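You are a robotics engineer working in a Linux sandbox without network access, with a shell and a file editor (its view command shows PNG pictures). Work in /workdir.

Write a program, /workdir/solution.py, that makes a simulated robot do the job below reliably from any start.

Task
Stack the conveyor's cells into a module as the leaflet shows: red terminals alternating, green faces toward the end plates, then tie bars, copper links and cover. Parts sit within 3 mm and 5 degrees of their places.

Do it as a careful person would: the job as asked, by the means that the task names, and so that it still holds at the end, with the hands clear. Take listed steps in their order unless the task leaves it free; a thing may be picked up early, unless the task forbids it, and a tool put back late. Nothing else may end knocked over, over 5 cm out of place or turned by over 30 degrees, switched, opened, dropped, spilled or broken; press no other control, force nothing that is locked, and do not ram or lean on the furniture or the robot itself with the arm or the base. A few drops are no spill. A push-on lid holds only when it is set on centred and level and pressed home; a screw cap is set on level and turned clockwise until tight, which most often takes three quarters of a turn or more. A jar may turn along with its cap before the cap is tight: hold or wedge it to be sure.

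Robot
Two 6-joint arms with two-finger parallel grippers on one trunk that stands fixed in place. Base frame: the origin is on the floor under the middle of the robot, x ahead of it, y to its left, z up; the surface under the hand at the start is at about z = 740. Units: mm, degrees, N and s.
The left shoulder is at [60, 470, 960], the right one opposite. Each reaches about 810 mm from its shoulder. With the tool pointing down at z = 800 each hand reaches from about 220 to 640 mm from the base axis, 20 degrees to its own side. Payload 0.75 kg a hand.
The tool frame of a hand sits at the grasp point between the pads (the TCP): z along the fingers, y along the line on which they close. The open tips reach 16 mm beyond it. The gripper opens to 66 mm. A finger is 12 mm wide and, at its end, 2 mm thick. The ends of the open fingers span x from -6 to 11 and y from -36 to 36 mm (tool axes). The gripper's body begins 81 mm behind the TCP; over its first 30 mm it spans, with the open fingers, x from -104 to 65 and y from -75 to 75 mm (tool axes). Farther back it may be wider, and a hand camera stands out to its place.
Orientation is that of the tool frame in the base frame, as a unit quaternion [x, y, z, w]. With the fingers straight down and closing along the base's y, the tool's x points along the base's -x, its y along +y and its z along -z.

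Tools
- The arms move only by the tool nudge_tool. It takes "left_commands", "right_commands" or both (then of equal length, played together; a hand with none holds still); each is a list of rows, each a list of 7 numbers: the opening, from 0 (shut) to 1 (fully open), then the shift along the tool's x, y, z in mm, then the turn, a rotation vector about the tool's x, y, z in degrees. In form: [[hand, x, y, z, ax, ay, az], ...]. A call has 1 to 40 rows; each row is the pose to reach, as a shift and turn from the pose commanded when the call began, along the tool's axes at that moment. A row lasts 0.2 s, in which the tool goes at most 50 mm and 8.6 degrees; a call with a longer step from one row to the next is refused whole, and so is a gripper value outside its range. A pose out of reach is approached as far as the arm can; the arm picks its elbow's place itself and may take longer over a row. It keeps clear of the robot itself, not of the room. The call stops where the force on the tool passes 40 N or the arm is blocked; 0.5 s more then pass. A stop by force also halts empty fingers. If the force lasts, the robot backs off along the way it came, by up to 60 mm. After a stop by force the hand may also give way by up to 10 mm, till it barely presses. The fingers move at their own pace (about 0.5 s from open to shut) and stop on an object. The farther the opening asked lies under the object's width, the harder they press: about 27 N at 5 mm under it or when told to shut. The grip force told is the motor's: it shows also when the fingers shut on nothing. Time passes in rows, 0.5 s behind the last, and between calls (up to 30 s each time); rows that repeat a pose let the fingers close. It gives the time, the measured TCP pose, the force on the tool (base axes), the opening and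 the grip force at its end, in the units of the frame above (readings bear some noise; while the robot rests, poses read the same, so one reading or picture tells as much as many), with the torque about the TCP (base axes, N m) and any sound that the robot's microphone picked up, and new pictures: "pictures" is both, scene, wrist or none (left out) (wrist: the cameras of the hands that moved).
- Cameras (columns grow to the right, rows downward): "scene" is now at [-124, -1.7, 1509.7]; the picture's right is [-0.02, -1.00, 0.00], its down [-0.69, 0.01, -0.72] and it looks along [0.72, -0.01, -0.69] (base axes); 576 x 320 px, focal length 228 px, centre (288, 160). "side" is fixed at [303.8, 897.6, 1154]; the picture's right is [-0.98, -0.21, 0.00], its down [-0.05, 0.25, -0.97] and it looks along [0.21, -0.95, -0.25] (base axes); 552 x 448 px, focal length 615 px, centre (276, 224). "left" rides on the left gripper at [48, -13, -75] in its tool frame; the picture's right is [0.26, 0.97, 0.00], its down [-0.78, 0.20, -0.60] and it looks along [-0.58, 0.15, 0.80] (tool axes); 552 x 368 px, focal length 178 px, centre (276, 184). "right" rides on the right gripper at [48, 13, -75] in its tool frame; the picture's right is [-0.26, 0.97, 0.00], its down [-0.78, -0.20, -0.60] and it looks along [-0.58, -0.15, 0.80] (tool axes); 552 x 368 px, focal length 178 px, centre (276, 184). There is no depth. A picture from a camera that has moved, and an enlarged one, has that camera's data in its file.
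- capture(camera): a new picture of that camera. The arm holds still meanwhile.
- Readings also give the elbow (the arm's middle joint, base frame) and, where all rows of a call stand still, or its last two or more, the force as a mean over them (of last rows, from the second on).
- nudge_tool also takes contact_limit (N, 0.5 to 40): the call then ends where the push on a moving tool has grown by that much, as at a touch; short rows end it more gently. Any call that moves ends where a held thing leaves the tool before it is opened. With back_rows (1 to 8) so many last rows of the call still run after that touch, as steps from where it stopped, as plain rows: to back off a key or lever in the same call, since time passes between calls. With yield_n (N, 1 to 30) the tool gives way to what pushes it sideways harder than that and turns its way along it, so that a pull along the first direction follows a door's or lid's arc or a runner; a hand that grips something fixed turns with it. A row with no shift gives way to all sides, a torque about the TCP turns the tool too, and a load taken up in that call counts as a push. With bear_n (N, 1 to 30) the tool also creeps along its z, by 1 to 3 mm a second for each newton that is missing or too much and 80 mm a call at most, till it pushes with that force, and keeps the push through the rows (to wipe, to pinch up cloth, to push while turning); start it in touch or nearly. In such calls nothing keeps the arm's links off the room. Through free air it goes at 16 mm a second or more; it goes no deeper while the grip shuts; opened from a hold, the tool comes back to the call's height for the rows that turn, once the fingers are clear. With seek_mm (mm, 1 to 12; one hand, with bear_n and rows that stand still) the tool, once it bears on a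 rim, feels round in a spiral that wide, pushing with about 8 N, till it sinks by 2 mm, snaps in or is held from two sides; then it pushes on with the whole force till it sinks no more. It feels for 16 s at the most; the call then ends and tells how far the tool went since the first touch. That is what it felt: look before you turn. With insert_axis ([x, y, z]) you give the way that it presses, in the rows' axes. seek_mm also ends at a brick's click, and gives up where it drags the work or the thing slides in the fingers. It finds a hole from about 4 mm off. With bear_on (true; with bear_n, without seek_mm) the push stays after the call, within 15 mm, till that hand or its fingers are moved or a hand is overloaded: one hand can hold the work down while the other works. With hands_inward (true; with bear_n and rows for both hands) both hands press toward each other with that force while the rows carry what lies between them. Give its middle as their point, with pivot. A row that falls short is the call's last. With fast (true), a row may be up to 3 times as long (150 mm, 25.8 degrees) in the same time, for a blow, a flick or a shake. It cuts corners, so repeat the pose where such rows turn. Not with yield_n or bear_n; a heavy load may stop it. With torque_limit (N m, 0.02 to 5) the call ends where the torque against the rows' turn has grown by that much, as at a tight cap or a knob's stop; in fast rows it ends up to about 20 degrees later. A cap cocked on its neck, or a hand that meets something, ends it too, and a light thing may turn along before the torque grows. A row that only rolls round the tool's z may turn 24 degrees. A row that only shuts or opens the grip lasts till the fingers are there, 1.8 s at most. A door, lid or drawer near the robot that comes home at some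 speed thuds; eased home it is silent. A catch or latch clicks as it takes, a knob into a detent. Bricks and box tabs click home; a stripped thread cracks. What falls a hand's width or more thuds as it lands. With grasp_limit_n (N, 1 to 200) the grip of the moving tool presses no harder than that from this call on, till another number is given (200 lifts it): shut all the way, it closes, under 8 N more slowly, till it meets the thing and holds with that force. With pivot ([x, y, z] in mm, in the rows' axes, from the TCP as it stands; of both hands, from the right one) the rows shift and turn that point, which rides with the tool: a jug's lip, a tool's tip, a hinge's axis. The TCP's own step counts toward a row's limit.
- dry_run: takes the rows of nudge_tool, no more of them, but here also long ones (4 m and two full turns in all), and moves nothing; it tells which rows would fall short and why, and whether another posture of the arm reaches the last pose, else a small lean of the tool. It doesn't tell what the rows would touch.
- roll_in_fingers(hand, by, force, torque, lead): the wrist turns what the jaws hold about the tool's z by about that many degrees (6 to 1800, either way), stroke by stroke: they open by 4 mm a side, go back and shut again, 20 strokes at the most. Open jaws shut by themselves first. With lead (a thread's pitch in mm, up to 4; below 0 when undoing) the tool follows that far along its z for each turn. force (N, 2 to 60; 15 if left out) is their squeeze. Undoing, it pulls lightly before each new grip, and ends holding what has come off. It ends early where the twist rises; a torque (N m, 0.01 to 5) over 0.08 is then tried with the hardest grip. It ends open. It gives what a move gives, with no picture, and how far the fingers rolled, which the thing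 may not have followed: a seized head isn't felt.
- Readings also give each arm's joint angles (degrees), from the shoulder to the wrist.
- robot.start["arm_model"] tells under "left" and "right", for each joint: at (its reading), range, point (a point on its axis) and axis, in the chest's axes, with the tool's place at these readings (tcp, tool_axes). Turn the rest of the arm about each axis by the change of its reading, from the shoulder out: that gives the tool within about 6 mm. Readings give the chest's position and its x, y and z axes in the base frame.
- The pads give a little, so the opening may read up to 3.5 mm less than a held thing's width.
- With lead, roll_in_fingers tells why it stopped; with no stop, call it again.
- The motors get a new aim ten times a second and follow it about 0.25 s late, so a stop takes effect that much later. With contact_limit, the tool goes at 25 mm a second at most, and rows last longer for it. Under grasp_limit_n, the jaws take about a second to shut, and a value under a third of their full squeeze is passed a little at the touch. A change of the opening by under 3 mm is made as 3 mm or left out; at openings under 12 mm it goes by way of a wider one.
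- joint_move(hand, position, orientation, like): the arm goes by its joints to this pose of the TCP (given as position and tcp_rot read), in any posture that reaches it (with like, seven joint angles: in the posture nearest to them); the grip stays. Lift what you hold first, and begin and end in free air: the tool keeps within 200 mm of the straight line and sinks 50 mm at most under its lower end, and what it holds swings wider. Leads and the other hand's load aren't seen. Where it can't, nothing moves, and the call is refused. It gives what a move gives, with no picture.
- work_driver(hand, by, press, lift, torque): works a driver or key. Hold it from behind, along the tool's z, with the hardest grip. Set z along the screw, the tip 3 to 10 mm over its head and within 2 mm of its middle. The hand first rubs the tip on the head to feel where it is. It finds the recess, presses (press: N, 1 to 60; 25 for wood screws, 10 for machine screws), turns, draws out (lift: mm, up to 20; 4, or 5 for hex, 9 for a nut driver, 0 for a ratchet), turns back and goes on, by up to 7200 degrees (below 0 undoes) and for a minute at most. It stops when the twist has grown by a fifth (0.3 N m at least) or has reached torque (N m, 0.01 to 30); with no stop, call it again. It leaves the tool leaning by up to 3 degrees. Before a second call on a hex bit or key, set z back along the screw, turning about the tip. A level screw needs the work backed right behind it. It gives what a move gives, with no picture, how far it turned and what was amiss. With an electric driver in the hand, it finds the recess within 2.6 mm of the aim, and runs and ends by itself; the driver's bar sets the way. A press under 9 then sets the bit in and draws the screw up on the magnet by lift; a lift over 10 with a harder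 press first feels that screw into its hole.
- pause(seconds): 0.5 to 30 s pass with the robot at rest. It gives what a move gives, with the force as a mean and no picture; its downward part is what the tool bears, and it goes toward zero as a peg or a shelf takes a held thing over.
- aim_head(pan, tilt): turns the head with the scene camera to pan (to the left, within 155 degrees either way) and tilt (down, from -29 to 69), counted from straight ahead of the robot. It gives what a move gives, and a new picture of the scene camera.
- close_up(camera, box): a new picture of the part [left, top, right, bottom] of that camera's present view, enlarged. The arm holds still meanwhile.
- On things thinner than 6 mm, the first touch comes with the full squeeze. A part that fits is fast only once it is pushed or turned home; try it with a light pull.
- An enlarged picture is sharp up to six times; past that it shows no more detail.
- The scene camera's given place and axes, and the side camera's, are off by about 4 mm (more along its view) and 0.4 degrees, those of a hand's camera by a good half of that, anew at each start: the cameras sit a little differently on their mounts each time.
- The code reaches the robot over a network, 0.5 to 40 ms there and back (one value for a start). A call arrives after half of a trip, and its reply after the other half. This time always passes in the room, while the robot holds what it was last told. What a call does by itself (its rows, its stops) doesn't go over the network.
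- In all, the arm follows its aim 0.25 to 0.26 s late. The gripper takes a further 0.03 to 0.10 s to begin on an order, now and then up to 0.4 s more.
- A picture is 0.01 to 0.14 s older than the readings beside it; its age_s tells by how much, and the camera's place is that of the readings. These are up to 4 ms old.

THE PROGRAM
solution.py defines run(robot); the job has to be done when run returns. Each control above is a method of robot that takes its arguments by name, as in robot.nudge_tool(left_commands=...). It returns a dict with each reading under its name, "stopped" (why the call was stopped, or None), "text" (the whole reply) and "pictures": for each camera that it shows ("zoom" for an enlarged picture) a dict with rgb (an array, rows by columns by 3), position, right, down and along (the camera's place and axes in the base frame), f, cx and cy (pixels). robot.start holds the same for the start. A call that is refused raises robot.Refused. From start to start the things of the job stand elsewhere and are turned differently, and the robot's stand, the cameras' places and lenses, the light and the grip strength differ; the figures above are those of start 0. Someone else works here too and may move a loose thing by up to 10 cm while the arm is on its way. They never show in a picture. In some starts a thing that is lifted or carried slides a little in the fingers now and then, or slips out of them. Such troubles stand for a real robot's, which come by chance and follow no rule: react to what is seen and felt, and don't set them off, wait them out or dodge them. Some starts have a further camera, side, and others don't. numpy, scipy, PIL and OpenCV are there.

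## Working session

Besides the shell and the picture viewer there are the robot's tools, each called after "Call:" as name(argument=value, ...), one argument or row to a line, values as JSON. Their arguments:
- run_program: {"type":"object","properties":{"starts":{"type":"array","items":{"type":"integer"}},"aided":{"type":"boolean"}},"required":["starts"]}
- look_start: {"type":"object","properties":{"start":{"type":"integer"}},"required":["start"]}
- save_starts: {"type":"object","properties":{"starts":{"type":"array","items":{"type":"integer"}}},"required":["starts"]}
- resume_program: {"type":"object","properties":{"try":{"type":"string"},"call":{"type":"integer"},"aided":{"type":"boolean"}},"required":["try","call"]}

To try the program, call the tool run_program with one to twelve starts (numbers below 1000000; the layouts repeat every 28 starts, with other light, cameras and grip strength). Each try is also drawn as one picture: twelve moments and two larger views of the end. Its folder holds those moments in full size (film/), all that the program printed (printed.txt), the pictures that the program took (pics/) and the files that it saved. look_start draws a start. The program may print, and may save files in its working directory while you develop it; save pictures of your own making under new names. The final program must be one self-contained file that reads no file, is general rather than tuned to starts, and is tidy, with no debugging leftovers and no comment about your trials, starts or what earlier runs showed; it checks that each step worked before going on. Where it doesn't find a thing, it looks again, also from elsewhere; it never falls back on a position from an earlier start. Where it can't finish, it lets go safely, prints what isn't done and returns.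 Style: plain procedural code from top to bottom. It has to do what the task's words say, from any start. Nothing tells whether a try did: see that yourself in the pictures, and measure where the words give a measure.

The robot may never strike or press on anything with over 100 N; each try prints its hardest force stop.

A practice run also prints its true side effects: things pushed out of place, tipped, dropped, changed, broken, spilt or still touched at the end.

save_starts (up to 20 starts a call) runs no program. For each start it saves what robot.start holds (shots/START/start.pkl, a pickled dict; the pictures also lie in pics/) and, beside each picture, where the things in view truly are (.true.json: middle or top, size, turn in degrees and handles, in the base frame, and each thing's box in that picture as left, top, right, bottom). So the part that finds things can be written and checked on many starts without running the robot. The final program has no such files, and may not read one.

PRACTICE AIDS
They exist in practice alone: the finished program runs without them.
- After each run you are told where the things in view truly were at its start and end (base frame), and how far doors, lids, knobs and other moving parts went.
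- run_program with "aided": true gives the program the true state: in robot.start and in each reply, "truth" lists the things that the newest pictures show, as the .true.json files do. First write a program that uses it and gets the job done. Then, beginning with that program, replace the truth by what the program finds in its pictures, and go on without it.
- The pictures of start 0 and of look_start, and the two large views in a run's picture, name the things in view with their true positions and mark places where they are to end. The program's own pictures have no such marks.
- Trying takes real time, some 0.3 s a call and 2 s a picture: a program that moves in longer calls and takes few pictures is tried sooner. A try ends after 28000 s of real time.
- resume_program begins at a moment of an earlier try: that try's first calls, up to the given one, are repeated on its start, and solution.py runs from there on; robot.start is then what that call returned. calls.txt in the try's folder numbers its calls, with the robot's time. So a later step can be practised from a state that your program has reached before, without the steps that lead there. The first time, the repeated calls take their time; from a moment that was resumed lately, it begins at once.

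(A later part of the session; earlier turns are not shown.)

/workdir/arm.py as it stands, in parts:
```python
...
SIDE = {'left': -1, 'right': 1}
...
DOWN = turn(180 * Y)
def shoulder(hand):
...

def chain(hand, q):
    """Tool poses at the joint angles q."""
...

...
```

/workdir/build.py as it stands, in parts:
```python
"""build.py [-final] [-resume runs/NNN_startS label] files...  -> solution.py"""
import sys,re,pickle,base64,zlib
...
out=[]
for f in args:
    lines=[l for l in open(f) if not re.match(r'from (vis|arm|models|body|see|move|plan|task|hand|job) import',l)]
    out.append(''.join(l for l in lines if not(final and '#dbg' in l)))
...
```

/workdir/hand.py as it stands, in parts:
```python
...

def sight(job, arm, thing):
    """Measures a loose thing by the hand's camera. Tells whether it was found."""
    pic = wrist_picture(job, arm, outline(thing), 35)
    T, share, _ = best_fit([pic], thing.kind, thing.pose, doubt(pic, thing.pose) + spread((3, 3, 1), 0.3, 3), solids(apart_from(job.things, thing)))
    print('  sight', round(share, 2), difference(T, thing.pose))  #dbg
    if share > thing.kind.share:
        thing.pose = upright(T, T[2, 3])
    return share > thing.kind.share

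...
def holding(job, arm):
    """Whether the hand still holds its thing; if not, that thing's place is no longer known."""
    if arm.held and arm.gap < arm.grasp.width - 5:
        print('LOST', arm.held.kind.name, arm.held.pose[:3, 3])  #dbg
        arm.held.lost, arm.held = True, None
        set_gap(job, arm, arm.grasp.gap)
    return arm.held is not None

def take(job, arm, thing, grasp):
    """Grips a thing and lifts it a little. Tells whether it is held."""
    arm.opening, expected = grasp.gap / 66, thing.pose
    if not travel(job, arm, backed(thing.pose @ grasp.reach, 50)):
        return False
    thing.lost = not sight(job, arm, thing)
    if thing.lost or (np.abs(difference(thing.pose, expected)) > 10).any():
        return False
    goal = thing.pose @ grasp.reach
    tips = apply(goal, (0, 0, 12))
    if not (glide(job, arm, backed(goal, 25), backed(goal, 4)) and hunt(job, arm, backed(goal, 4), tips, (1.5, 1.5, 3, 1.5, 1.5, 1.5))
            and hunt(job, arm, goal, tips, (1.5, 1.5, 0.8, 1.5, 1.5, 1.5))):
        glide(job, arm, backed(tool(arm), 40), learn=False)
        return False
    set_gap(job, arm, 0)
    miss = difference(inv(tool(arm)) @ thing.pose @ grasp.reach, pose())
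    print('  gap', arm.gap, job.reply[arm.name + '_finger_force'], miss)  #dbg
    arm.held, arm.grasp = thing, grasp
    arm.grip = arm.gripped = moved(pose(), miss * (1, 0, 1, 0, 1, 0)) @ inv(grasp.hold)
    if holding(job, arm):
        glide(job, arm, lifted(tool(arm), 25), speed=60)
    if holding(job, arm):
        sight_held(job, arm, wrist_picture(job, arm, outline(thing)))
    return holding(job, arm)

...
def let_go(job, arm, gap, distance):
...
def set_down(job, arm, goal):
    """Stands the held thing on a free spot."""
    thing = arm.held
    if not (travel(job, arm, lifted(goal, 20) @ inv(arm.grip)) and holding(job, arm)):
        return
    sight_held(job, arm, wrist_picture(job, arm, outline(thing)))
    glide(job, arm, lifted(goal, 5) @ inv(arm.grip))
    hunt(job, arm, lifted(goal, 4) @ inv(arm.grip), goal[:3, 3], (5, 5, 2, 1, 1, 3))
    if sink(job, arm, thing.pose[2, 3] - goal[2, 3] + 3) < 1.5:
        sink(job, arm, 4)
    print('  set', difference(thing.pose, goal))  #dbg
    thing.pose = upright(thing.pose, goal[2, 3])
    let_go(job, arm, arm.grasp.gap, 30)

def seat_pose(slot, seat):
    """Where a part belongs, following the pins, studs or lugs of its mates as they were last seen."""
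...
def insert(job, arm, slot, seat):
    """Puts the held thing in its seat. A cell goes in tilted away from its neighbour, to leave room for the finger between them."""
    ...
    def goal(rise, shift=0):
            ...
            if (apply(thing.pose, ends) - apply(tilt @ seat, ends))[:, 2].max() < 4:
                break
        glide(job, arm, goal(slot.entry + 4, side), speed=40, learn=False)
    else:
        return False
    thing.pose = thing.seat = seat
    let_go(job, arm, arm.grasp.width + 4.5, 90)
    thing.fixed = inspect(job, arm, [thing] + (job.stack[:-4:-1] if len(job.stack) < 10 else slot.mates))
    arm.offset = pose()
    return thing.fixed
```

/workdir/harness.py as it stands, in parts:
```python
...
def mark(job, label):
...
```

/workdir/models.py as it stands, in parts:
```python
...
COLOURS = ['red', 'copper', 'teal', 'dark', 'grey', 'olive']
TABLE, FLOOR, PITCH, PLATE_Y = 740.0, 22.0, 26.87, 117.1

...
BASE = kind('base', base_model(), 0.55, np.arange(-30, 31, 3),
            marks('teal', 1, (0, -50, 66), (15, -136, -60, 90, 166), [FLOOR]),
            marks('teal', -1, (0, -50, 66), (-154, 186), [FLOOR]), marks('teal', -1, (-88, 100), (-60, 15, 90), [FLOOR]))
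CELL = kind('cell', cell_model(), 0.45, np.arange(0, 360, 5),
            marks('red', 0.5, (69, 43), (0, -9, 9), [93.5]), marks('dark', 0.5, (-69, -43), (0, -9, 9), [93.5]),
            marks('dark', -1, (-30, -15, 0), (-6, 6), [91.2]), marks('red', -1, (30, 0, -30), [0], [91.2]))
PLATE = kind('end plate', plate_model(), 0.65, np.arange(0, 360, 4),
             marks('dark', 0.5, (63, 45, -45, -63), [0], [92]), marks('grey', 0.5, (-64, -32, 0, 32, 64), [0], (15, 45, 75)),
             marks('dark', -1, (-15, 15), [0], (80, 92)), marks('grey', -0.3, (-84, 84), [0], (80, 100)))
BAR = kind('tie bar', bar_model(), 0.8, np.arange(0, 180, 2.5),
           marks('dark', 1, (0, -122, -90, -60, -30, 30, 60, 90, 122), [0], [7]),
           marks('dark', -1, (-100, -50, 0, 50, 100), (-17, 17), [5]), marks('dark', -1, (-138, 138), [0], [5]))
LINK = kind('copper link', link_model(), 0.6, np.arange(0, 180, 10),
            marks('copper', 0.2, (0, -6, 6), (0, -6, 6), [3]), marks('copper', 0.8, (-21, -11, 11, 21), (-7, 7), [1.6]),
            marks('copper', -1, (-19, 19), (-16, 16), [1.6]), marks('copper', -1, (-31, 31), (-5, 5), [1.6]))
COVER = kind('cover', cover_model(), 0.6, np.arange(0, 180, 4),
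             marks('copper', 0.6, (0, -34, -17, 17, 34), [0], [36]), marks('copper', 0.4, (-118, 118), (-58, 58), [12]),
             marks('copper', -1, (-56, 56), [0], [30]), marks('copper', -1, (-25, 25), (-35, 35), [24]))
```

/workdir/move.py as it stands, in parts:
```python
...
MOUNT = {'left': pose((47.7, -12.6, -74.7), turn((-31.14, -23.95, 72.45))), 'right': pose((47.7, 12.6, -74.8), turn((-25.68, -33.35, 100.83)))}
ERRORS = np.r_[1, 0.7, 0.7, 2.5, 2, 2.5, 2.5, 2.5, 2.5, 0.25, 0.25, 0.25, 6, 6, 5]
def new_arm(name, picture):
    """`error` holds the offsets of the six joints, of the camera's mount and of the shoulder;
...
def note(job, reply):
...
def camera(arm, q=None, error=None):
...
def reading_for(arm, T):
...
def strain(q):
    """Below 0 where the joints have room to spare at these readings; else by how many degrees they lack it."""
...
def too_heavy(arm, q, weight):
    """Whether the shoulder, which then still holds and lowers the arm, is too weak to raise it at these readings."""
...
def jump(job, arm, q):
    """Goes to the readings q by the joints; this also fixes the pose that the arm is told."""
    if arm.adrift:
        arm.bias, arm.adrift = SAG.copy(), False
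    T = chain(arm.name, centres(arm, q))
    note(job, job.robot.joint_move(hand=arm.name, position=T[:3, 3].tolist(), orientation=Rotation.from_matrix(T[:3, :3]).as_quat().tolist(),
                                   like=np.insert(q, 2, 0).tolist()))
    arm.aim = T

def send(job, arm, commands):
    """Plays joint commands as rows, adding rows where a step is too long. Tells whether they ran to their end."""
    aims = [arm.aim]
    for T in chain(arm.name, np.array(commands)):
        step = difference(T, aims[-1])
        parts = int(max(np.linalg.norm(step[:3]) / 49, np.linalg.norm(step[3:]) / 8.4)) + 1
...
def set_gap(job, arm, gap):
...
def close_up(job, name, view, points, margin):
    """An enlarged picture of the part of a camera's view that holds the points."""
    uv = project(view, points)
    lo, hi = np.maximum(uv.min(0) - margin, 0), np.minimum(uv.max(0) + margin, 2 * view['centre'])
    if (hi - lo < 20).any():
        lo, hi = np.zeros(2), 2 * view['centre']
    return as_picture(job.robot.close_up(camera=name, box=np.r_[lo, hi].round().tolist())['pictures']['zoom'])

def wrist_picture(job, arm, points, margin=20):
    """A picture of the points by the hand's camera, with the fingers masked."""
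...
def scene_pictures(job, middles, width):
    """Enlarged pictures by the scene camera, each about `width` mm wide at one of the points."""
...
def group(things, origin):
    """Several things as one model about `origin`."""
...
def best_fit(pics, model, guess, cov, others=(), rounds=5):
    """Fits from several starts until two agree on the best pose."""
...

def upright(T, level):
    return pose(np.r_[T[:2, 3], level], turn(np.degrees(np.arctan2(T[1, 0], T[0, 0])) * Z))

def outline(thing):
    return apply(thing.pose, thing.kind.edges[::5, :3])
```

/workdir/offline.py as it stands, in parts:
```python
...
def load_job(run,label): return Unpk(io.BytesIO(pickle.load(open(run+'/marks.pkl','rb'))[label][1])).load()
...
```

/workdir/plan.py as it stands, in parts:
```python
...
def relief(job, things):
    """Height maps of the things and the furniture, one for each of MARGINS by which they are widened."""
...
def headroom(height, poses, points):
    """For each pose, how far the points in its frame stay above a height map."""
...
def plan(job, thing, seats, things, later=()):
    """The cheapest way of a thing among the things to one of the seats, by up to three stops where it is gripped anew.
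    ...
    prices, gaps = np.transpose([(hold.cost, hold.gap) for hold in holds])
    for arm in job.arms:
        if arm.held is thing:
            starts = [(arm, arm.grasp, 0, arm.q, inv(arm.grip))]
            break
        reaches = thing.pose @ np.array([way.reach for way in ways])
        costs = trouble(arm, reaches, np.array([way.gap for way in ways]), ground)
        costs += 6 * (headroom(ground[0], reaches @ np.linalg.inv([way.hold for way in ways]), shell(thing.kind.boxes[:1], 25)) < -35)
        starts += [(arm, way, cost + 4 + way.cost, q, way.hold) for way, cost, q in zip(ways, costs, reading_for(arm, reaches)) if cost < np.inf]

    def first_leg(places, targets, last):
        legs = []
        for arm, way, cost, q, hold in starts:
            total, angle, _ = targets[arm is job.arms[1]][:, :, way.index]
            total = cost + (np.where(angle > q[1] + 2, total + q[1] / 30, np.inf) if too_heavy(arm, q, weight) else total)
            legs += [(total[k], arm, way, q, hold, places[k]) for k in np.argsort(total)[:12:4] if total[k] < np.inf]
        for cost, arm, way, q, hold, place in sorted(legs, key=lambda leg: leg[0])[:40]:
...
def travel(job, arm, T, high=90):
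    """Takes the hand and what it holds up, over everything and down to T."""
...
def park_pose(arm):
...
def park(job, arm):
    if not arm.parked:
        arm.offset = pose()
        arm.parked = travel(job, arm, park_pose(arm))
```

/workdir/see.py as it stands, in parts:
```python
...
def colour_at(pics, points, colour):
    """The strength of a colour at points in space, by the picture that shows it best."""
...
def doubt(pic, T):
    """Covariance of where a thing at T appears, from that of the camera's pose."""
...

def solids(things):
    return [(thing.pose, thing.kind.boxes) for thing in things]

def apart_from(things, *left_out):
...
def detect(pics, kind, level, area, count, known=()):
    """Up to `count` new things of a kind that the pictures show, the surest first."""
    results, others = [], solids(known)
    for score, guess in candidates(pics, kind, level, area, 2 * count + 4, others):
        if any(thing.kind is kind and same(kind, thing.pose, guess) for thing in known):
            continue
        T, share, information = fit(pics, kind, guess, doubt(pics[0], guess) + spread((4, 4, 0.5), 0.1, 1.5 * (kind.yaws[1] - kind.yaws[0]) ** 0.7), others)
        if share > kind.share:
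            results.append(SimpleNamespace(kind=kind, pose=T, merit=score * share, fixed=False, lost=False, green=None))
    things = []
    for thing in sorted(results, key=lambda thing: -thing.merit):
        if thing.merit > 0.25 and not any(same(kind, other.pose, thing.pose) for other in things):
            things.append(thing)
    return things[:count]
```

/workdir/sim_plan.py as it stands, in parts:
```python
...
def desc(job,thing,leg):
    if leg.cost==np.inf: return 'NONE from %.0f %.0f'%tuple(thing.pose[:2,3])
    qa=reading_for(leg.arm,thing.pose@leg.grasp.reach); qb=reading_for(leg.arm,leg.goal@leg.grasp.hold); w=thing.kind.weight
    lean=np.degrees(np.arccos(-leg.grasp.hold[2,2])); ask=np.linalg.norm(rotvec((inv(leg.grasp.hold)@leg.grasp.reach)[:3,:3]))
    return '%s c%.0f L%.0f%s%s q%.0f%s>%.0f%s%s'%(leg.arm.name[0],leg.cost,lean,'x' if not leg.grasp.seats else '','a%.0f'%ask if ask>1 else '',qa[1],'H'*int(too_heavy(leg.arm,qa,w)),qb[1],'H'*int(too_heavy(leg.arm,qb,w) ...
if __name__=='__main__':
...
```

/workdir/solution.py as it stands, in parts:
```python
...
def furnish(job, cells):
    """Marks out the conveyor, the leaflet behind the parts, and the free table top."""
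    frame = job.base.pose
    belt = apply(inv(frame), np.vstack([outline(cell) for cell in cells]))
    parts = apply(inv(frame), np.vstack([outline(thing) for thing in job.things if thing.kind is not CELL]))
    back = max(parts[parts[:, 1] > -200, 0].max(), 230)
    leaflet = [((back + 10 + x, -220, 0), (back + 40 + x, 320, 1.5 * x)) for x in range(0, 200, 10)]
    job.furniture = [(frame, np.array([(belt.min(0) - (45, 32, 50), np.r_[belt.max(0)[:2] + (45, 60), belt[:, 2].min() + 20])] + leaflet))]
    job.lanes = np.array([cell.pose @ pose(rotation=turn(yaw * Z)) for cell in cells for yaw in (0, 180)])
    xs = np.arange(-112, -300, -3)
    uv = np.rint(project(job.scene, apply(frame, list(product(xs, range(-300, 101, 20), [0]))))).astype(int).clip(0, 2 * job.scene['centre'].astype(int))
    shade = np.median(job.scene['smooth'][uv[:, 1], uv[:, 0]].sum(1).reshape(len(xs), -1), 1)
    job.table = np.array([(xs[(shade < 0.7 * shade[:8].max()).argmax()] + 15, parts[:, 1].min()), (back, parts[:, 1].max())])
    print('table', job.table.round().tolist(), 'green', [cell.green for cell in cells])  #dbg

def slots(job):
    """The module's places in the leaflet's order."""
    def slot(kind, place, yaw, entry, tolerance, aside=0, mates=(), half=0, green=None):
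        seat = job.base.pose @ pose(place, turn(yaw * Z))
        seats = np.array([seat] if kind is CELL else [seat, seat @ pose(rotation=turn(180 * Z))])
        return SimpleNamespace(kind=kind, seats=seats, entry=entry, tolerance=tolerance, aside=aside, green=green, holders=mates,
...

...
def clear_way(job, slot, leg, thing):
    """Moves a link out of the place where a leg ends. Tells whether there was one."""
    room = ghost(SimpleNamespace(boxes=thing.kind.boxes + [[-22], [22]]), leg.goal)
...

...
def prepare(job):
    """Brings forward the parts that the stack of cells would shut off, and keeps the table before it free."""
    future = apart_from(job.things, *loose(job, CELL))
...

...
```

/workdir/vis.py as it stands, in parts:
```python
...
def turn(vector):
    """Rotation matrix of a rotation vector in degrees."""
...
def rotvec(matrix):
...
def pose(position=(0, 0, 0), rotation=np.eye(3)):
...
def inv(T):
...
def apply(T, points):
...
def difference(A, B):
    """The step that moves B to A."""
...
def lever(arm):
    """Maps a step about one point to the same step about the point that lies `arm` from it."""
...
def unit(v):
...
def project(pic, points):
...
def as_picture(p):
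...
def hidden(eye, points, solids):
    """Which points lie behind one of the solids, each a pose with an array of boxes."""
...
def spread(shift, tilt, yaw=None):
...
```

View /workdir/tmp/m.png

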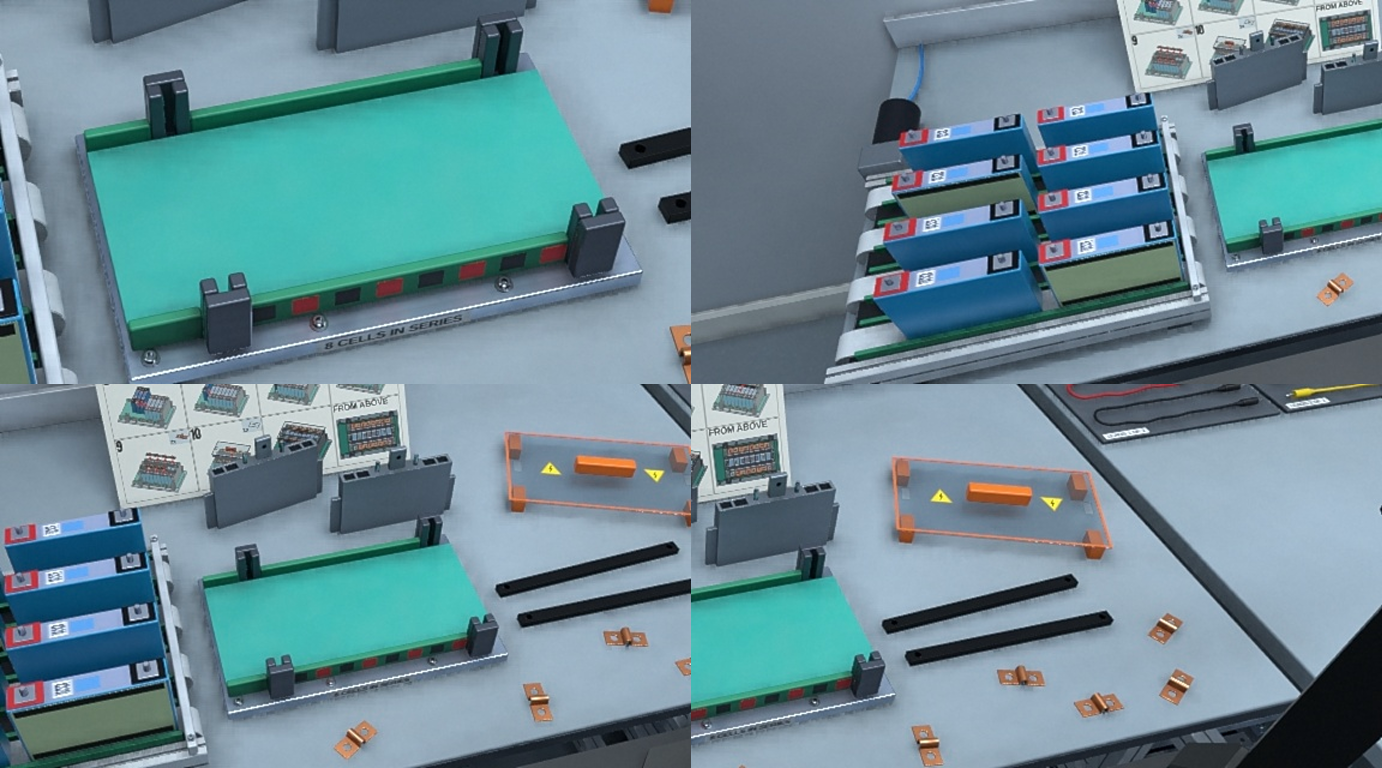

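```bash
cd /workdir && cat > find.py <<'E'
from hand import *
PARTS = ((CELL, 8), (PLATE, 2), (COVER, 1), (BAR, 2), (LINK, 7))
VIEWS = [(0, 0, 0, 220), (60, 25, 0, 200), (120, 10, 20, 200), (60, 0, -20, 180), (0, 35, 0, 260), (-60, 10, 20, 200), (-120, 20, -20, 200), (-60, 0, 0, 260)]

def loose(job, kind):
    return [thing for thing in job.things if thing.kind is kind and not thing.fixed]

def view_from(job, arm, middle, yaw, lean, roll, height):
    """Takes the hand to where its camera looks down on a point. Tells whether it got there."""
    out = unit((middle - shoulder(arm.name)) * [1, 1, 0])
    R = turn(lean * np.cross(out, Z) + roll * out) @ turn((yaw + np.degrees(np.arctan2(out[1], out[0]))) * Z) @ DOWN
    ray = R @ (-0.3, 0, 1)
    T = pose(middle + ray * (max(middle[2] + height, TABLE + 260) - middle[2]) / ray[2] - R @ MOUNT[arm.name][:3, 3], R)
    T[2, 3] = max(T[2, 3], TABLE + 205)
    poses = pose(np.outer(np.arange(0, 200, 8), -out)) @ T
    easy = strain(reading_for(arm, poses)) < -4
    return easy.any() and make_room(job, arm) and travel(job, arm, poses[easy.argmax()])

def calibrate(job, arm, things, origin):
    """Finds the arm's errors from pictures of things whose places are known. Tells whether enough of them served."""
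    model, sights = group(things, origin), []
    corners = apply(origin, model.edges[::10, :3])

    def misses(error):
        return np.concatenate([error / ERRORS] + [root @ difference(seen, camera(arm, q, error)) for q, seen, root in sights])
    for view in VIEWS:
        if not view_from(job, arm, np.r_[corners[:, :2].mean(0), np.median(corners[:, 2])], *view):
            continue
        pic = wrist_picture(job, arm, corners, 30)
        fitted, share, information = best_fit([pic], model, origin, doubt(pic, origin), solids(apart_from(job.things, *things)))
        print(' ', arm.name, round(share, 2), difference(fitted, origin).round(1))  #dbg
        if share > 0.5:
            A = lever(origin[:3, 3] - pic['pose'][:3, 3])
            cov = np.linalg.inv(A.T @ information @ A + 1e-4 * np.eye(6)) + spread(0.3, 0.1)
            sights.append((arm.q, origin @ inv(fitted) @ pic['pose'], np.linalg.cholesky(np.linalg.inv(cov)).T))
            result = least_squares(misses, arm.error, loss='soft_l1', f_scale=2)
            arm.error, arm.spread = result.x, np.linalg.inv(result.jac.T @ result.jac)
    print(arm.error.round(2), misses(arm.error)[15:].std())  #dbg
    return len(sights) >= 3

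def overview(job):
    return scene_pictures(job, apply(job.base.pose, [(0, 390, 100), (50, 0, 20), (30, -400, 0)]), 850)

def work_area(job):
    return job.base.pose[:2, 3] - (260, 700), job.base.pose[:2, 3] + (380, 700)

def mark_green(job, pics):
    """Takes the two cells whose sides have shown the most green for the green ones."""
    for cell, pic in product(loose(job, CELL), pics):
        points, eye = apply(cell.pose, list(product((-50, -25, 0, 25, 50), [14], (55, 65, 74)))), pic['pose'][:3, 3]
        if unit(eye - points[0]) @ cell.pose[:3, 1] > 0.25:
            cell.olive = max(cell.olive, (colour_at([pic], points, COLOURS.index('olive')) * ~hidden(eye, points, solids(job.things))).mean())
    cells = sorted((thing for thing in job.things + job.lost if thing.kind is CELL), key=lambda cell: -cell.olive)
    for rank, cell in enumerate(cells):
        cell.green = rank < 2 and cell.olive > 0.3
    job.greens = sum(cell.green for cell in cells)

def survey(job, pan, tilt):
    """Finds the fixture and the parts by the scene camera. Tells whether it saw the fixture and the conveyor's cells."""
    job.scene = {**as_picture(job.robot.aim_head(pan=pan, tilt=tilt)['pictures']['scene']), 'doubt': spread(5, 0.4)}
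    job.things, job.lost = detect([job.scene], BASE, TABLE, ((150, -800), (900, 600)), 1), []
    if not job.things:
        return False
    base = job.base = job.things[0]
    pics = scene_pictures(job, [base.pose[:3, 3] + (0, 15, 20)], 450)
    T = best_fit(pics, BASE, base.pose, doubt(pics[0], base.pose))[0]
    base.pose, base.fixed = upright(T, TABLE), True
    job.scene.update(pose=base.pose @ inv(T) @ job.scene['pose'], doubt=spread(1, 0.08))
    pics = overview(job)
    for kind, count in PARTS:
        found = detect(pics, kind, BELT if kind is CELL else TABLE, work_area(job), count, job.things)
        print(kind.name, len(found))  #dbg
        job.things += found
        job.lost += [part(kind, base.pose @ pose((200, -100, 0))) for _ in range(count - len(found))]
    if len(loose(job, CELL)) < 5:
        return False
    mark_green(job, pics)
    furnish(job, loose(job, CELL))
    return True

def furnish(job, cells):
    """Marks out the conveyor, the leaflet behind the parts, and the free table top."""
    frame = job.base.pose
    belt = apply(inv(frame), np.vstack([outline(cell) for cell in cells]))
    parts = apply(inv(frame), np.vstack([outline(thing) for thing in job.things if thing.kind is not CELL]))
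    back = max(parts[parts[:, 1] > -200, 0].max(), 230)
    leaflet = [((back + 10 + x, -220, 0), (back + 40 + x, 320, 1.5 * x)) for x in range(0, 200, 10)]
    job.conveyor = np.array([belt.min(0) - (45, 32, 50), np.r_[belt.max(0)[:2] + (45, 60), belt[:, 2].min() + 20]])
    job.furniture = [(frame, np.array([job.conveyor] + leaflet))]
    job.lanes = np.array([cell.pose @ pose(rotation=turn(yaw * Z)) for cell in cells for yaw in (0, 180)])
    xs = np.arange(-112, -300, -3)
    uv = np.rint(project(job.scene, apply(frame, list(product(xs, range(-300, 101, 20), [0]))))).astype(int).clip(0, 2 * job.scene['centre'].astype(int))
    shade = np.median(job.scene['smooth'][uv[:, 1], uv[:, 0]].sum(1).reshape(len(xs), -1), 1)
    job.table = np.array([(xs[(shade < 0.7 * shade[:8].max()).argmax()] + 15, parts[:, 1].min()), (back, parts[:, 1].max())])
    print('table', job.table.round().tolist(), 'green', [round(float(cell.olive), 2) for cell in cells], shade.round())  #dbg

def recognise(job, pics):
    """Gives the lost parts the places at which the pictures show new things of their kinds."""
    for (kind, _), level in product(PARTS, (TABLE, BELT, TABLE + FLOOR, TABLE + FLOOR + 95)):
        count = sum(thing.kind is kind for thing in job.lost)
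        for new in detect(pics, kind, level, work_area(job), count + 1, job.things) if count else ():
            lost = [thing for thing in job.lost if thing.kind is kind]
            if lost and abs(level_under(job, new.pose) - level) < 5:
                thing = min(lost, key=lambda thing: np.linalg.norm(thing.pose[:2, 3] - new.pose[:2, 3]))
                print('FOUND', kind.name, new.pose[:3, 3], round(new.merit, 2), difference(new.pose, thing.pose))  #dbg
                thing.pose, job.things, job.lost = new.pose, job.things + [thing], apart_from(job.lost, thing)
    mark_green(job, pics)

def search(job):
    """Looks for lost parts and for the green faces: by the scene camera, then by the hands' cameras from several sides."""
    job.searched = True
    for arm in job.arms:
        park(job, arm)
    recognise(job, overview(job))
    places = apply(job.base.pose, list(product((200, -100), (-350, -100, 150, 400), [0])))
    hint = job.lost[0].pose[:3, 3] if job.lost else job.lanes[:, :3, 3].mean(0)
    for view, middle in product(VIEWS[::2], sorted(places, key=lambda place: np.linalg.norm(place - hint))):
        arm = min(job.arms, key=lambda arm: np.linalg.norm(shoulder(arm.name) - middle))
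        if (job.lost or job.greens < 2) and view_from(job, arm, middle, *view[:3], 300):
            recognise(job, [wrist_picture(job, arm, middle[None], 600)])
E
cat > job.py <<'E'
from find import *

def slots(job):
    """The module's places in the leaflet's order."""
    def slot(kind, place, yaw, entry, tolerance, aside=0, mates=(), half=0, green=False):
        seat = job.base.pose @ pose(place, turn(yaw * Z))
        seats = np.array([seat] if kind is CELL else [seat, seat @ pose(rotation=turn(180 * Z))])
        return SimpleNamespace(kind=kind, seats=seats, entry=entry, tolerance=tolerance, aside=aside, green=green, holders=mates,
                               points=apply(seat, [(-half, 0, 15), (half, 0, 15)]))
    plates = [slot(PLATE, (0, side * PLATE_Y, FLOOR), 0, 39.3, (1, 0.4, 1.2, 0.6, 0.6, 0.3), 12 * side) for side in (-1, 1)]
    cells = [slot(CELL, (0, (k - 3.5) * PITCH, FLOOR), 0 if k % 2 else 180, 12.2, (0.4, 1.5, 1.2, 1, 0.5, 0.6), 14, green=k in (0, 7)) for k in range(8)]
    bars = [slot(BAR, (x, 0, FLOOR + 92), 90, 16, (0.4, 0.4, 1.2, 0.4, 1, 0.25), mates=(0, 9), half=PLATE_Y) for x in (26, -26)]
    links = [slot(LINK, (-56 if k % 2 else 56, (k - 3) * PITCH, FLOOR + 95.5), 90, 8.5, (0.5, 0.5, 1.2, 2, 2, 1.5), mates=(k + 1, k + 2), half=PITCH / 2)
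             for k in (6, 4, 2, 0, 5, 3, 1)]
    cover = slot(COVER, (0, 0, FLOOR + 92), 90, 9.5, (0.4, 0.4, 1.2, 0.4, 0.6, 0.25), mates=(0, 9), half=PLATE_Y)
    return [plates[0], *cells, plates[1], *bars, *links, cover]

def transfer(job, thing, leg, slot, later=()):
    """Carries out a planned leg, and looks for the thing if it gets lost. Tells whether it has come to its seat."""
    arm, seated = leg.arm, False
    print('PLAN', desc(job, thing, leg), thing.kind.name, thing.pose[:3, 3])  #dbg
    done = make_room(job, arm) and (arm.held is thing or take(job, arm, thing, leg.grasp))
    if done and leg.last:
        done = seated = insert(job, arm, slot, leg.goal)
    elif done:
        done = set_down(job, arm, leg.goal)
    if not done:
        print('FAILED')  #dbg
        thing.failures.append((arm.name, leg.grasp.index))
    if not job.searched:
        search(job)
    return seated

def clear_way(job, leg, thing):
    """Moves a link out of the place where a leg ends. Tells whether there was one."""
    room = part(SimpleNamespace(boxes=thing.kind.boxes + [[-22], [22]]), leg.goal)
    for link in loose(job, LINK):
        if headroom(relief(job, [room])[0], link.pose[None], LINK.edges[:, :3])[0] < -20:
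            shift = plan(job, link, job.slots[-2].seats, job.things, [room] + finished(job))
            if shift.cost < np.inf:
                transfer(job, link, shift, None)
                return True
    return False

def finished(job):
    """The cells and plates that are still to come, at their seats."""
    return [part(slot.kind, slot.seats[0]) for slot in job.slots[len(job.stack):10]]

def prepare(job):
    """Brings forward the parts that the stack of cells would shut off, and keeps the table before it free."""
    front = part(SimpleNamespace(boxes=np.array([((-300, -100, 0), (100, 200, 5))])), job.base.pose)
    for slot in job.slots[9], job.slots[10], job.slots[12], job.slots[-1]:
        stack = finished(job)[:8 if slot.kind is PLATE else 9]
        for thing in loose(job, slot.kind):
            for attempt in range(4):
                waiting = plan(job, thing, slot.seats, apart_from(job.things, *loose(job, CELL)) + stack).cost
                leg = plan(job, thing, slot.seats, job.things, stack + [front]) if waiting > 9 and not job.lost else None
                print('  prepare', thing.kind.name, round(waiting, 1), leg and round(leg.cost, 1))  #dbg
                if leg is None or leg.cost > waiting - 1 or leg.cost == np.inf:
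                    break
                transfer(job, thing, leg, slot)
                put_aside(job)

def put_aside(job):
    """Sets down whatever a hand still holds: on a free spot, or else where it was taken from."""
    for arm in job.arms:
        if arm.held:
            seats = next(slot.seats for slot in job.slots[len(job.stack):] if slot.kind is arm.held.kind)
            leg = plan(job, arm.held, seats, job.things, [job.base])
            if leg.cost < np.inf:
                set_down(job, arm, leg.goal)
        if arm.held:
            set_down(job, arm, arm.source)

def fill(job, slot):
    """Brings the part that is easiest to fetch to a slot, trying anew after mishaps. Tells whether it is seated."""
    slot.mates = [job.stack[k] for k in slot.holders]
    front = job.base.pose[:2, 3] - (150, 0)
    for attempt in range(14):
        put_aside(job)
        if not job.searched or not any(thing.green == slot.green for thing in loose(job, slot.kind)):
            search(job)
        legs = []
        for thing in sorted(loose(job, slot.kind), key=lambda thing: np.linalg.norm(thing.pose[:2, 3] - front)):
            if thing.green == slot.green and not (legs and legs[-1][0].cost < 11):
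                legs.append((plan(job, thing, slot.seats, job.things), thing))
        if not legs or slot.kind is CELL and job.greens < 2:
            return False
        leg, thing = min(legs, key=lambda pair: pair[0].cost)
        if leg.cost > 11 and slot.kind is not LINK:
            easier = plan(job, thing, slot.seats, apart_from(job.things, *loose(job, LINK)))
            if easier.cost < leg.cost - 2 and clear_way(job, easier, thing):
                continue
        if leg.cost == np.inf:
            print('NO PLAN', thing.kind.name, thing.pose[:3, 3])  #dbg
            return False
        if transfer(job, thing, leg, slot):
            job.stack.append(thing)
            return True
    return False

def get_ready(job):
    """Clears the view, finds the parts and measures the arms against them. Tells whether all that worked."""
    for arm in job.arms:
        jump(job, arm, arm.q - (0, 10, -4, 0, 0, 0))
        arm.parked = jump(job, arm, reading_for(arm, park_pose(arm)))
    if not any(survey(job, pan, tilt) for pan, tilt in ((-14, 48), (10, 44), (-38, 44))):
        return False
    cells, job.slots = loose(job, CELL), slots(job)
    job.searched = not job.lost and job.greens == 2
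    marks = [(cells, pose(np.mean([cell.pose[:3, 3] for cell in cells], 0))), ([job.base], job.base.pose)]
    return all(any(calibrate(job, arm, *mark) for mark in order) for arm, order in zip(job.arms, (marks, marks[::-1])))

def build(job):
    """Fills the slots in their order, as far as that works."""
    for slot in job.slots[len(job.stack):]:
        if len(job.stack) >= LAST: return  #dbg
        mark(job, 's%d' % len(job.stack))  #dbg
        if len(job.stack) == 1:
            prepare(job)
            mark(job, 'p')  #dbg
        if not fill(job, slot):
            print(f'Not done: the {slot.kind.name} of step {len(job.stack) + 1} of {len(job.slots)} is not in place, nor any part after it.')
            return

def run(robot):
    arms = [new_arm(hand, as_picture(robot.start['pictures'][hand])) for hand in SIDE]
    job = SimpleNamespace(robot=robot, arms=arms, things=[], furniture=[], stack=[])
    mark(job, 'start')  #dbg
    note(job, robot.start)
    if not get_ready(job):
        print('Not done: the fixture and the cells were not found, so nothing was stacked.')
        return
    go_on(job)  #dbg
def go_on(job):  #dbg
    build(job)
    put_aside(job)
    for arm in job.arms:
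        park(job, arm)
LAST = 20  #dbg
def desc(job,thing,leg):  #dbg
    qa=reading_for(leg.arm,thing.pose@leg.grasp.reach); qb=reading_for(leg.arm,leg.goal@leg.grasp.hold); w=thing.kind.weight  #dbg
    lean=np.degrees(np.arccos(-leg.grasp.hold[2,2])); ask=np.linalg.norm(rotvec((inv(leg.grasp.hold)@leg.grasp.reach)[:3,:3]))  #dbg
    return '%s c%.0f L%.0f%s%s q%.0f%s>%.0f%s%s'%(leg.arm.name[0],leg.cost,lean,'x' if not leg.grasp.seats else '','a%.0f'%ask if ask>1 else '',qa[1],'H'*int(too_heavy(leg.arm,qa,w)),qb[1],'H'*int(too_heavy(leg.arm,qb,w)),'' if leg.last else '(%.0f,%.0f,%.0f)'%tuple(leg.goal[:3,3]-job.base.pose[:3,3]))  #dbg
E
python3 - <<'E'
def sub(f,*pairs):
    s=open(f).read()
    for a,b in pairs:
        assert a in s,(f,a); s=s.replace(a,b)
    open(f,'w').write(s)
sub('models.py',("TABLE, FLOOR, PITCH, PLATE_Y = 740.0, 22.0, 26.87, 117.1","TABLE, BELT, FLOOR, PITCH, PLATE_Y = 740.0, 789.5, 22.0, 26.87, 117.1"))
sub('see.py',("results.append(SimpleNamespace(kind=kind, pose=T, merit=score * share, fixed=False, lost=False, green=None))","results.append(part(kind, upright(T, level), score * share))"),
 ("def solids(things):",'''def part(kind, T, merit=0):
    return SimpleNamespace(kind=kind, pose=T, merit=merit, fixed=False, olive=0, green=False, failures=[])

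def upright(T, level):
    return pose(np.r_[T[:2, 3], level], turn(np.degrees(np.arctan2(T[1, 0], T[0, 0])) * Z))

def solids(things):'''))
sub('move.py',('''def upright(T, level):
    return pose(np.r_[T[:2, 3], level], turn(np.degrees(np.arctan2(T[1, 0], T[0, 0])) * Z))

''',''),
('''    """Goes to the readings q by the joints; this also fixes the pose that the arm is told."""''','''    """Goes to the readings q by the joints; this also fixes the pose that the arm is told. Tells whether it went."""'''),
('''    note(job, job.robot.joint_move(hand=arm.name, position=T[:3, 3].tolist(), orientation=Rotation.from_matrix(T[:3, :3]).as_quat().tolist(),
                                   like=np.insert(q, 2, 0).tolist()))
    arm.aim = T
''','''    try:
        note(job, job.robot.joint_move(hand=arm.name, position=T[:3, 3].tolist(), orientation=Rotation.from_matrix(T[:3, :3]).as_quat().tolist(),
                                       like=np.insert(q, 2, 0).tolist()))
    except job.robot.Refused:
        arm.aim = chain(arm.name, arm.q) if arm.aim is None else arm.aim
        return False
    arm.aim = T
    return True
'''))
sub('plan.py',("starts += [(arm, way, cost + 4 + way.cost, q, way.hold) for way, cost, q in zip(ways, costs, reading_for(arm, reaches)) if cost < np.inf]",
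 "costs += [4 + way.cost + 2 * thing.failures.count((arm.name, way.index)) for way in ways]\n        starts += [(arm, way, cost, q, way.hold) for way, cost, q in zip(ways, costs, reading_for(arm, reaches)) if cost < np.inf]"),
('''        arm.parked = travel(job, arm, park_pose(arm))
''','''        arm.parked = travel(job, arm, park_pose(arm))
    return arm.parked

def make_room(job, arm):
    """Gets the other arm out of the way."""
    return park(job, *apart_from(job.arms, arm))
'''))
sub('hand.py',('''def sight(job, arm, thing):
    """Measures a loose thing by the hand's camera. Tells whether it was found."""''','''def level_under(job, T):
    """The height of what carries a part at this place: the conveyor, the stack, the fixture's floor or the table."""
    x, y, _ = apply(inv(job.base.pose), T[:3, 3])
    if ((job.conveyor[0, :2] < (x, y)) & ((x, y) < job.conveyor[1, :2])).all():
        return BELT
    if abs(x) < 75 and -PLATE_Y - 9 < y < (min(len(job.stack), 10) - 5) * PITCH:
        return TABLE + FLOOR + 95
    return TABLE + FLOOR * (abs(x) < 75 and -145 < y < 175)

def lose(job, thing):
    print('LOST', thing.kind.name, thing.pose[:3, 3])  #dbg
    job.things, job.lost, job.searched = apart_from(job.things, thing), apart_from(job.lost, thing) + [thing], False

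def sight(job, arm, thing):
    """Measures a loose thing by the hand's camera. Tells whether it was found."""'''),
('''    """Whether the hand still holds its thing; if not, that thing's place is no longer known."""
    if arm.held and arm.gap < arm.grasp.width - 5:
        print('LOST', arm.held.kind.name, arm.held.pose[:3, 3])  #dbg
        arm.held.lost, arm.held = True, None
        set_gap(job, arm, arm.grasp.gap)
''','''    """Whether the hand still holds its thing; if not, it draws back, and the thing is next looked for right below."""
    if arm.held and arm.gap < arm.grasp.width - 5:
        print('SLIPPED', arm.held.kind.name, arm.held.pose[:3, 3])  #dbg
        arm.held.pose = upright(arm.held.pose, level_under(job, arm.held.pose))
        let_go(job, arm, arm.gap, 30)
'''),
('''    thing.lost = not sight(job, arm, thing)
    if thing.lost or (np.abs(difference(thing.pose, expected)) > 10).any():
        return False
''','''    if not sight(job, arm, thing):
        lose(job, thing)
        return False
    if (np.abs(difference(thing.pose, expected)) > 10).any():
        return False
'''),
("    arm.held, arm.grasp = thing, grasp\n","    arm.held, arm.grasp, arm.source = thing, grasp, thing.pose\n"),
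('''    """Stands the held thing on a free spot."""''','''    """Stands the held thing on a free spot. Tells whether it did."""'''),
('''and holding(job, arm)):
        return
''','''and holding(job, arm)):
        return False
'''),
("    let_go(job, arm, arm.grasp.gap, 30)\n","    let_go(job, arm, arm.grasp.gap, 30)\n    return True\n"),
("    arm.offset = pose()\n    return thing.fixed","    arm.offset = pose()\n    if not thing.fixed:\n        lose(job, thing)\n    return thing.fixed"))
sub('build.py',("hand|job)","hand|find|job)"))
sub('mk',("hand.py job.py","hand.py find.py job.py"))
E
./mk && python3 -c "import solution" && sed -n '/^def take/,/^def sink/p' hand.py
```

```text
def take(job, arm, thing, grasp):
    """Grips a thing and lifts it a little. Tells whether it is held."""
    arm.opening, expected = grasp.gap / 66, thing.pose
    if not travel(job, arm, backed(thing.pose @ grasp.reach, 50)):
        return False
    if not sight(job, arm, thing):
        lose(job, thing)
        return False
    if (np.abs(difference(thing.pose, expected)) > 10).any():
        return False
    goal = thing.pose @ grasp.reach
    tips = apply(goal, (0, 0, 12))
    if not (glide(job, arm, backed(goal, 25), backed(goal, 4)) and hunt(job, arm, backed(goal, 4), tips, (1.5, 1.5, 3, 1.5, 1.5, 1.5))
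            and hunt(job, arm, goal, tips, (1.5, 1.5, 0.8, 1.5, 1.5, 1.5))):
        glide(job, arm, backed(tool(arm), 40), learn=False)
        return False
    set_gap(job, arm, 0)
    miss = difference(inv(tool(arm)) @ thing.pose @ grasp.reach, pose())
    print('  gap', arm.gap, job.reply[arm.name + '_finger_force'], miss)  #dbg
    arm.held, arm.grasp, arm.source = thing, grasp, thing.pose
    arm.grip = arm.gripped = moved(pose(), miss * (1, 0, 1, 0, 1, 0)) @ inv(grasp.hold)
    if holding(job, arm):
        glide(job, arm, lifted(tool(arm), 25), speed=60)
    if holding(job, arm):
        sight_held(job, arm, wrist_picture(job, arm, outline(thing)))
    return holding(job, arm)

def sink(job, arm, depth):
```

```bash
cd /workdir && cat > sub.py <<'E'
def sub(f,*pairs):
    s=open(f).read()
    for a,b in pairs:
        assert a in s,(f,a); s=s.replace(a,b)
    open(f,'w').write(s)
E
python3 - <<'E'
from sub import sub
sub('hand.py',("let_go(job, arm, arm.gap, 30)","let_go(job, arm, arm.grasp.width + 4.5, 30)"),("    arm.offset = pose()\n    if not thing.fixed","    if not thing.fixed"))
sub('job.py',("(arm.held is thing or take(job, arm, thing, leg.grasp))","take(job, arm, thing, leg.grasp)"),
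("    if not done:\n        print('FAILED')","    arm.offset = pose()\n    if not done:\n        print('FAILED')"),
("leg, slot, later=()):","leg, slot):"),
('''on a free spot, or else where it was taken from."""''','''on a free spot, or else where it was taken from. Tells whether the hands are empty."""'''),
("            set_down(job, arm, arm.source)\n","            set_down(job, arm, arm.source)\n    return not any(arm.held for arm in job.arms)\n"),
("        put_aside(job)\n        if not job.searched","        if not put_aside(job):\n            break\n        if not job.searched"),
("                put_aside(job)\n\n","                if not put_aside(job):\n                    return\n\n"))
E
cat > t2.py <<'E'
from offline import *
import glob
for run in sorted(glob.glob('runs/022_*')):
    job=load_job(run,'end'); rgb=cv2.imread(glob.glob(run+'/pics/00[5-7]_scene.png')[0])[...,::-1]
    sm=cv2.GaussianBlur(rgb.astype(np.float32),(0,0),0.8); frame=job.base.pose
    xs = np.arange(-112, -300, -6)
    uv = np.rint(project(job.scene, apply(frame, list(product(xs, range(-300, 101, 20), [0]))))).astype(int).clip(0, 2 * job.scene['centre'].astype(int))
    shade = np.median(sm[uv[:, 1], uv[:, 0]].sum(1).reshape(len(xs), -1), 1)
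    print(run[9:],frame[:2,3].round(),job.table[0,0],(shade/10).astype(int))
E
python3 t2.py
```

```text
start1 [ 439. -139.] -193.0 [55 56 58 60 61 62 61 61 61 61 61 61 60 60 60 59 34 13 14 15 17 28 29 29 29 30 30 30 30 29 30 30]
start12 [ 506. -288.] -193.0 [64 65 66 68 69 70 70 70 70 70 70 70 70 70 70 70 47 19 18 19 20 20 20 20 20 20 20 20 20 30 34 34]
start13 [455. -36.] -193.0 [54 55 57 58 59 60 60 60 60 60 59 60 60 60 60 59 36 13 12 14 18 28 29 30 30 30 30 30 30 30 30 30]
start15 [ 454. -143.] -193.0 [49 50 51 51 52 53 53 53 53 53 53 52 52 52 52 49 34 16 11 13 17 23 25 25 25 25 25 25 26 26 26 26]
start19 [ 499. -231.] -97.0 [13 20 42 49 51 50 51 52 52 53 53 53 52 52 53 49 29 12 10 12 12 12 12 12 12 12 12 12 13 21 24 23]
start2 [ 454. -293.] -193.0 [56 57 59 60 62 62 63 62 62 62 62 61 61 61 61 60 35 14 15 16 19 27 28 28 28 28 28 28 28 28 28 27]
start21 [ 457. -138.] -193.0 [56 59 60 61 63 64 64 65 64 64 64 64 64 63 64 62 40 15 15 16 21 30 31 31 31 32 32 32 32 32 32 32]
start24 [ 452. -132.] -193.0 [49 50 52 53 54 54 54 54 54 54 54 54 54 54 54 53 34 11 11 13 16 24 25 25 26 26 25 25 25 26 26 25]
start26 [ 502. -244.] -193.0 [57 58 59 60 62 63 63 63 63 63 63 63 63 63 63 63 42 22 17 16 16 16 16 16 16 16 16 16 18 25 27 27]
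start4 [458. -42.] -193.0 [48 51 52 52 54 55 55 53 53 53 53 54 54 54 55 53 37 14 11 13 17 24 26 26 26 27 27 27 27 27 27 27]
start6 [457. -88.] -193.0 [43 44 45 46 47 48 48 48 48 48 48 48 48 48 48 47 28  9  8  9 12 22 23 23 23 23 23 23 23 23 23 24]
start7 [446. -84.] -193.0 [62 63 64 65 66 67 68 68 68 68 67 67 67 67 68 65 43 17 17 19 21 32 35 34 35 35 35 35 35 35 35 35]
```

```bash
cd /workdir && cat > lint.py <<'E'
"""undefined globals, unused functions/constants/locals in solution.py"""
import ast,symtable,builtins,re
src=open('solution.py').read(); top=symtable.symtable(src,'s','exec'); defined={s.get_name() for s in top.get_symbols() if s.is_assigned() or s.is_imported()}
used=set()
def walk(t):
    for s in t.get_symbols():
        if s.is_referenced() and (t is top or s.is_global()):
            used.add(s.get_name())
            if s.get_name() not in defined and not hasattr(builtins,s.get_name()): print('undefined',s.get_name(),'in',t.get_name())
    for c in t.get_children(): walk(c)
walk(top); print('unused',sorted(defined-used))
for f in ast.walk(ast.parse(src)):
    if isinstance(f,ast.FunctionDef):
        names=[n for n in ast.walk(f) if isinstance(n,ast.Name)]
        un=({n.id for n in names if isinstance(n.ctx,ast.Store)}|{a.arg for a in f.args.args})-{n.id for n in names if isinstance(n.ctx,ast.Load)}-{'_'}
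        if un: print('unused local',f.name,un)
E
python3 lint.py
```

```text
undefined ROBOT in persistent_load
undefined ROBOT in mark
undefined ROBOT in keep
undefined ROBOT in run
unused []
unused local detect {'information'}
unused local insert {'attempt'}
unused local prepare {'attempt'}
unused local fill {'attempt'}
unused local persistent_id {'s'}
unused local persistent_load {'s'}
```

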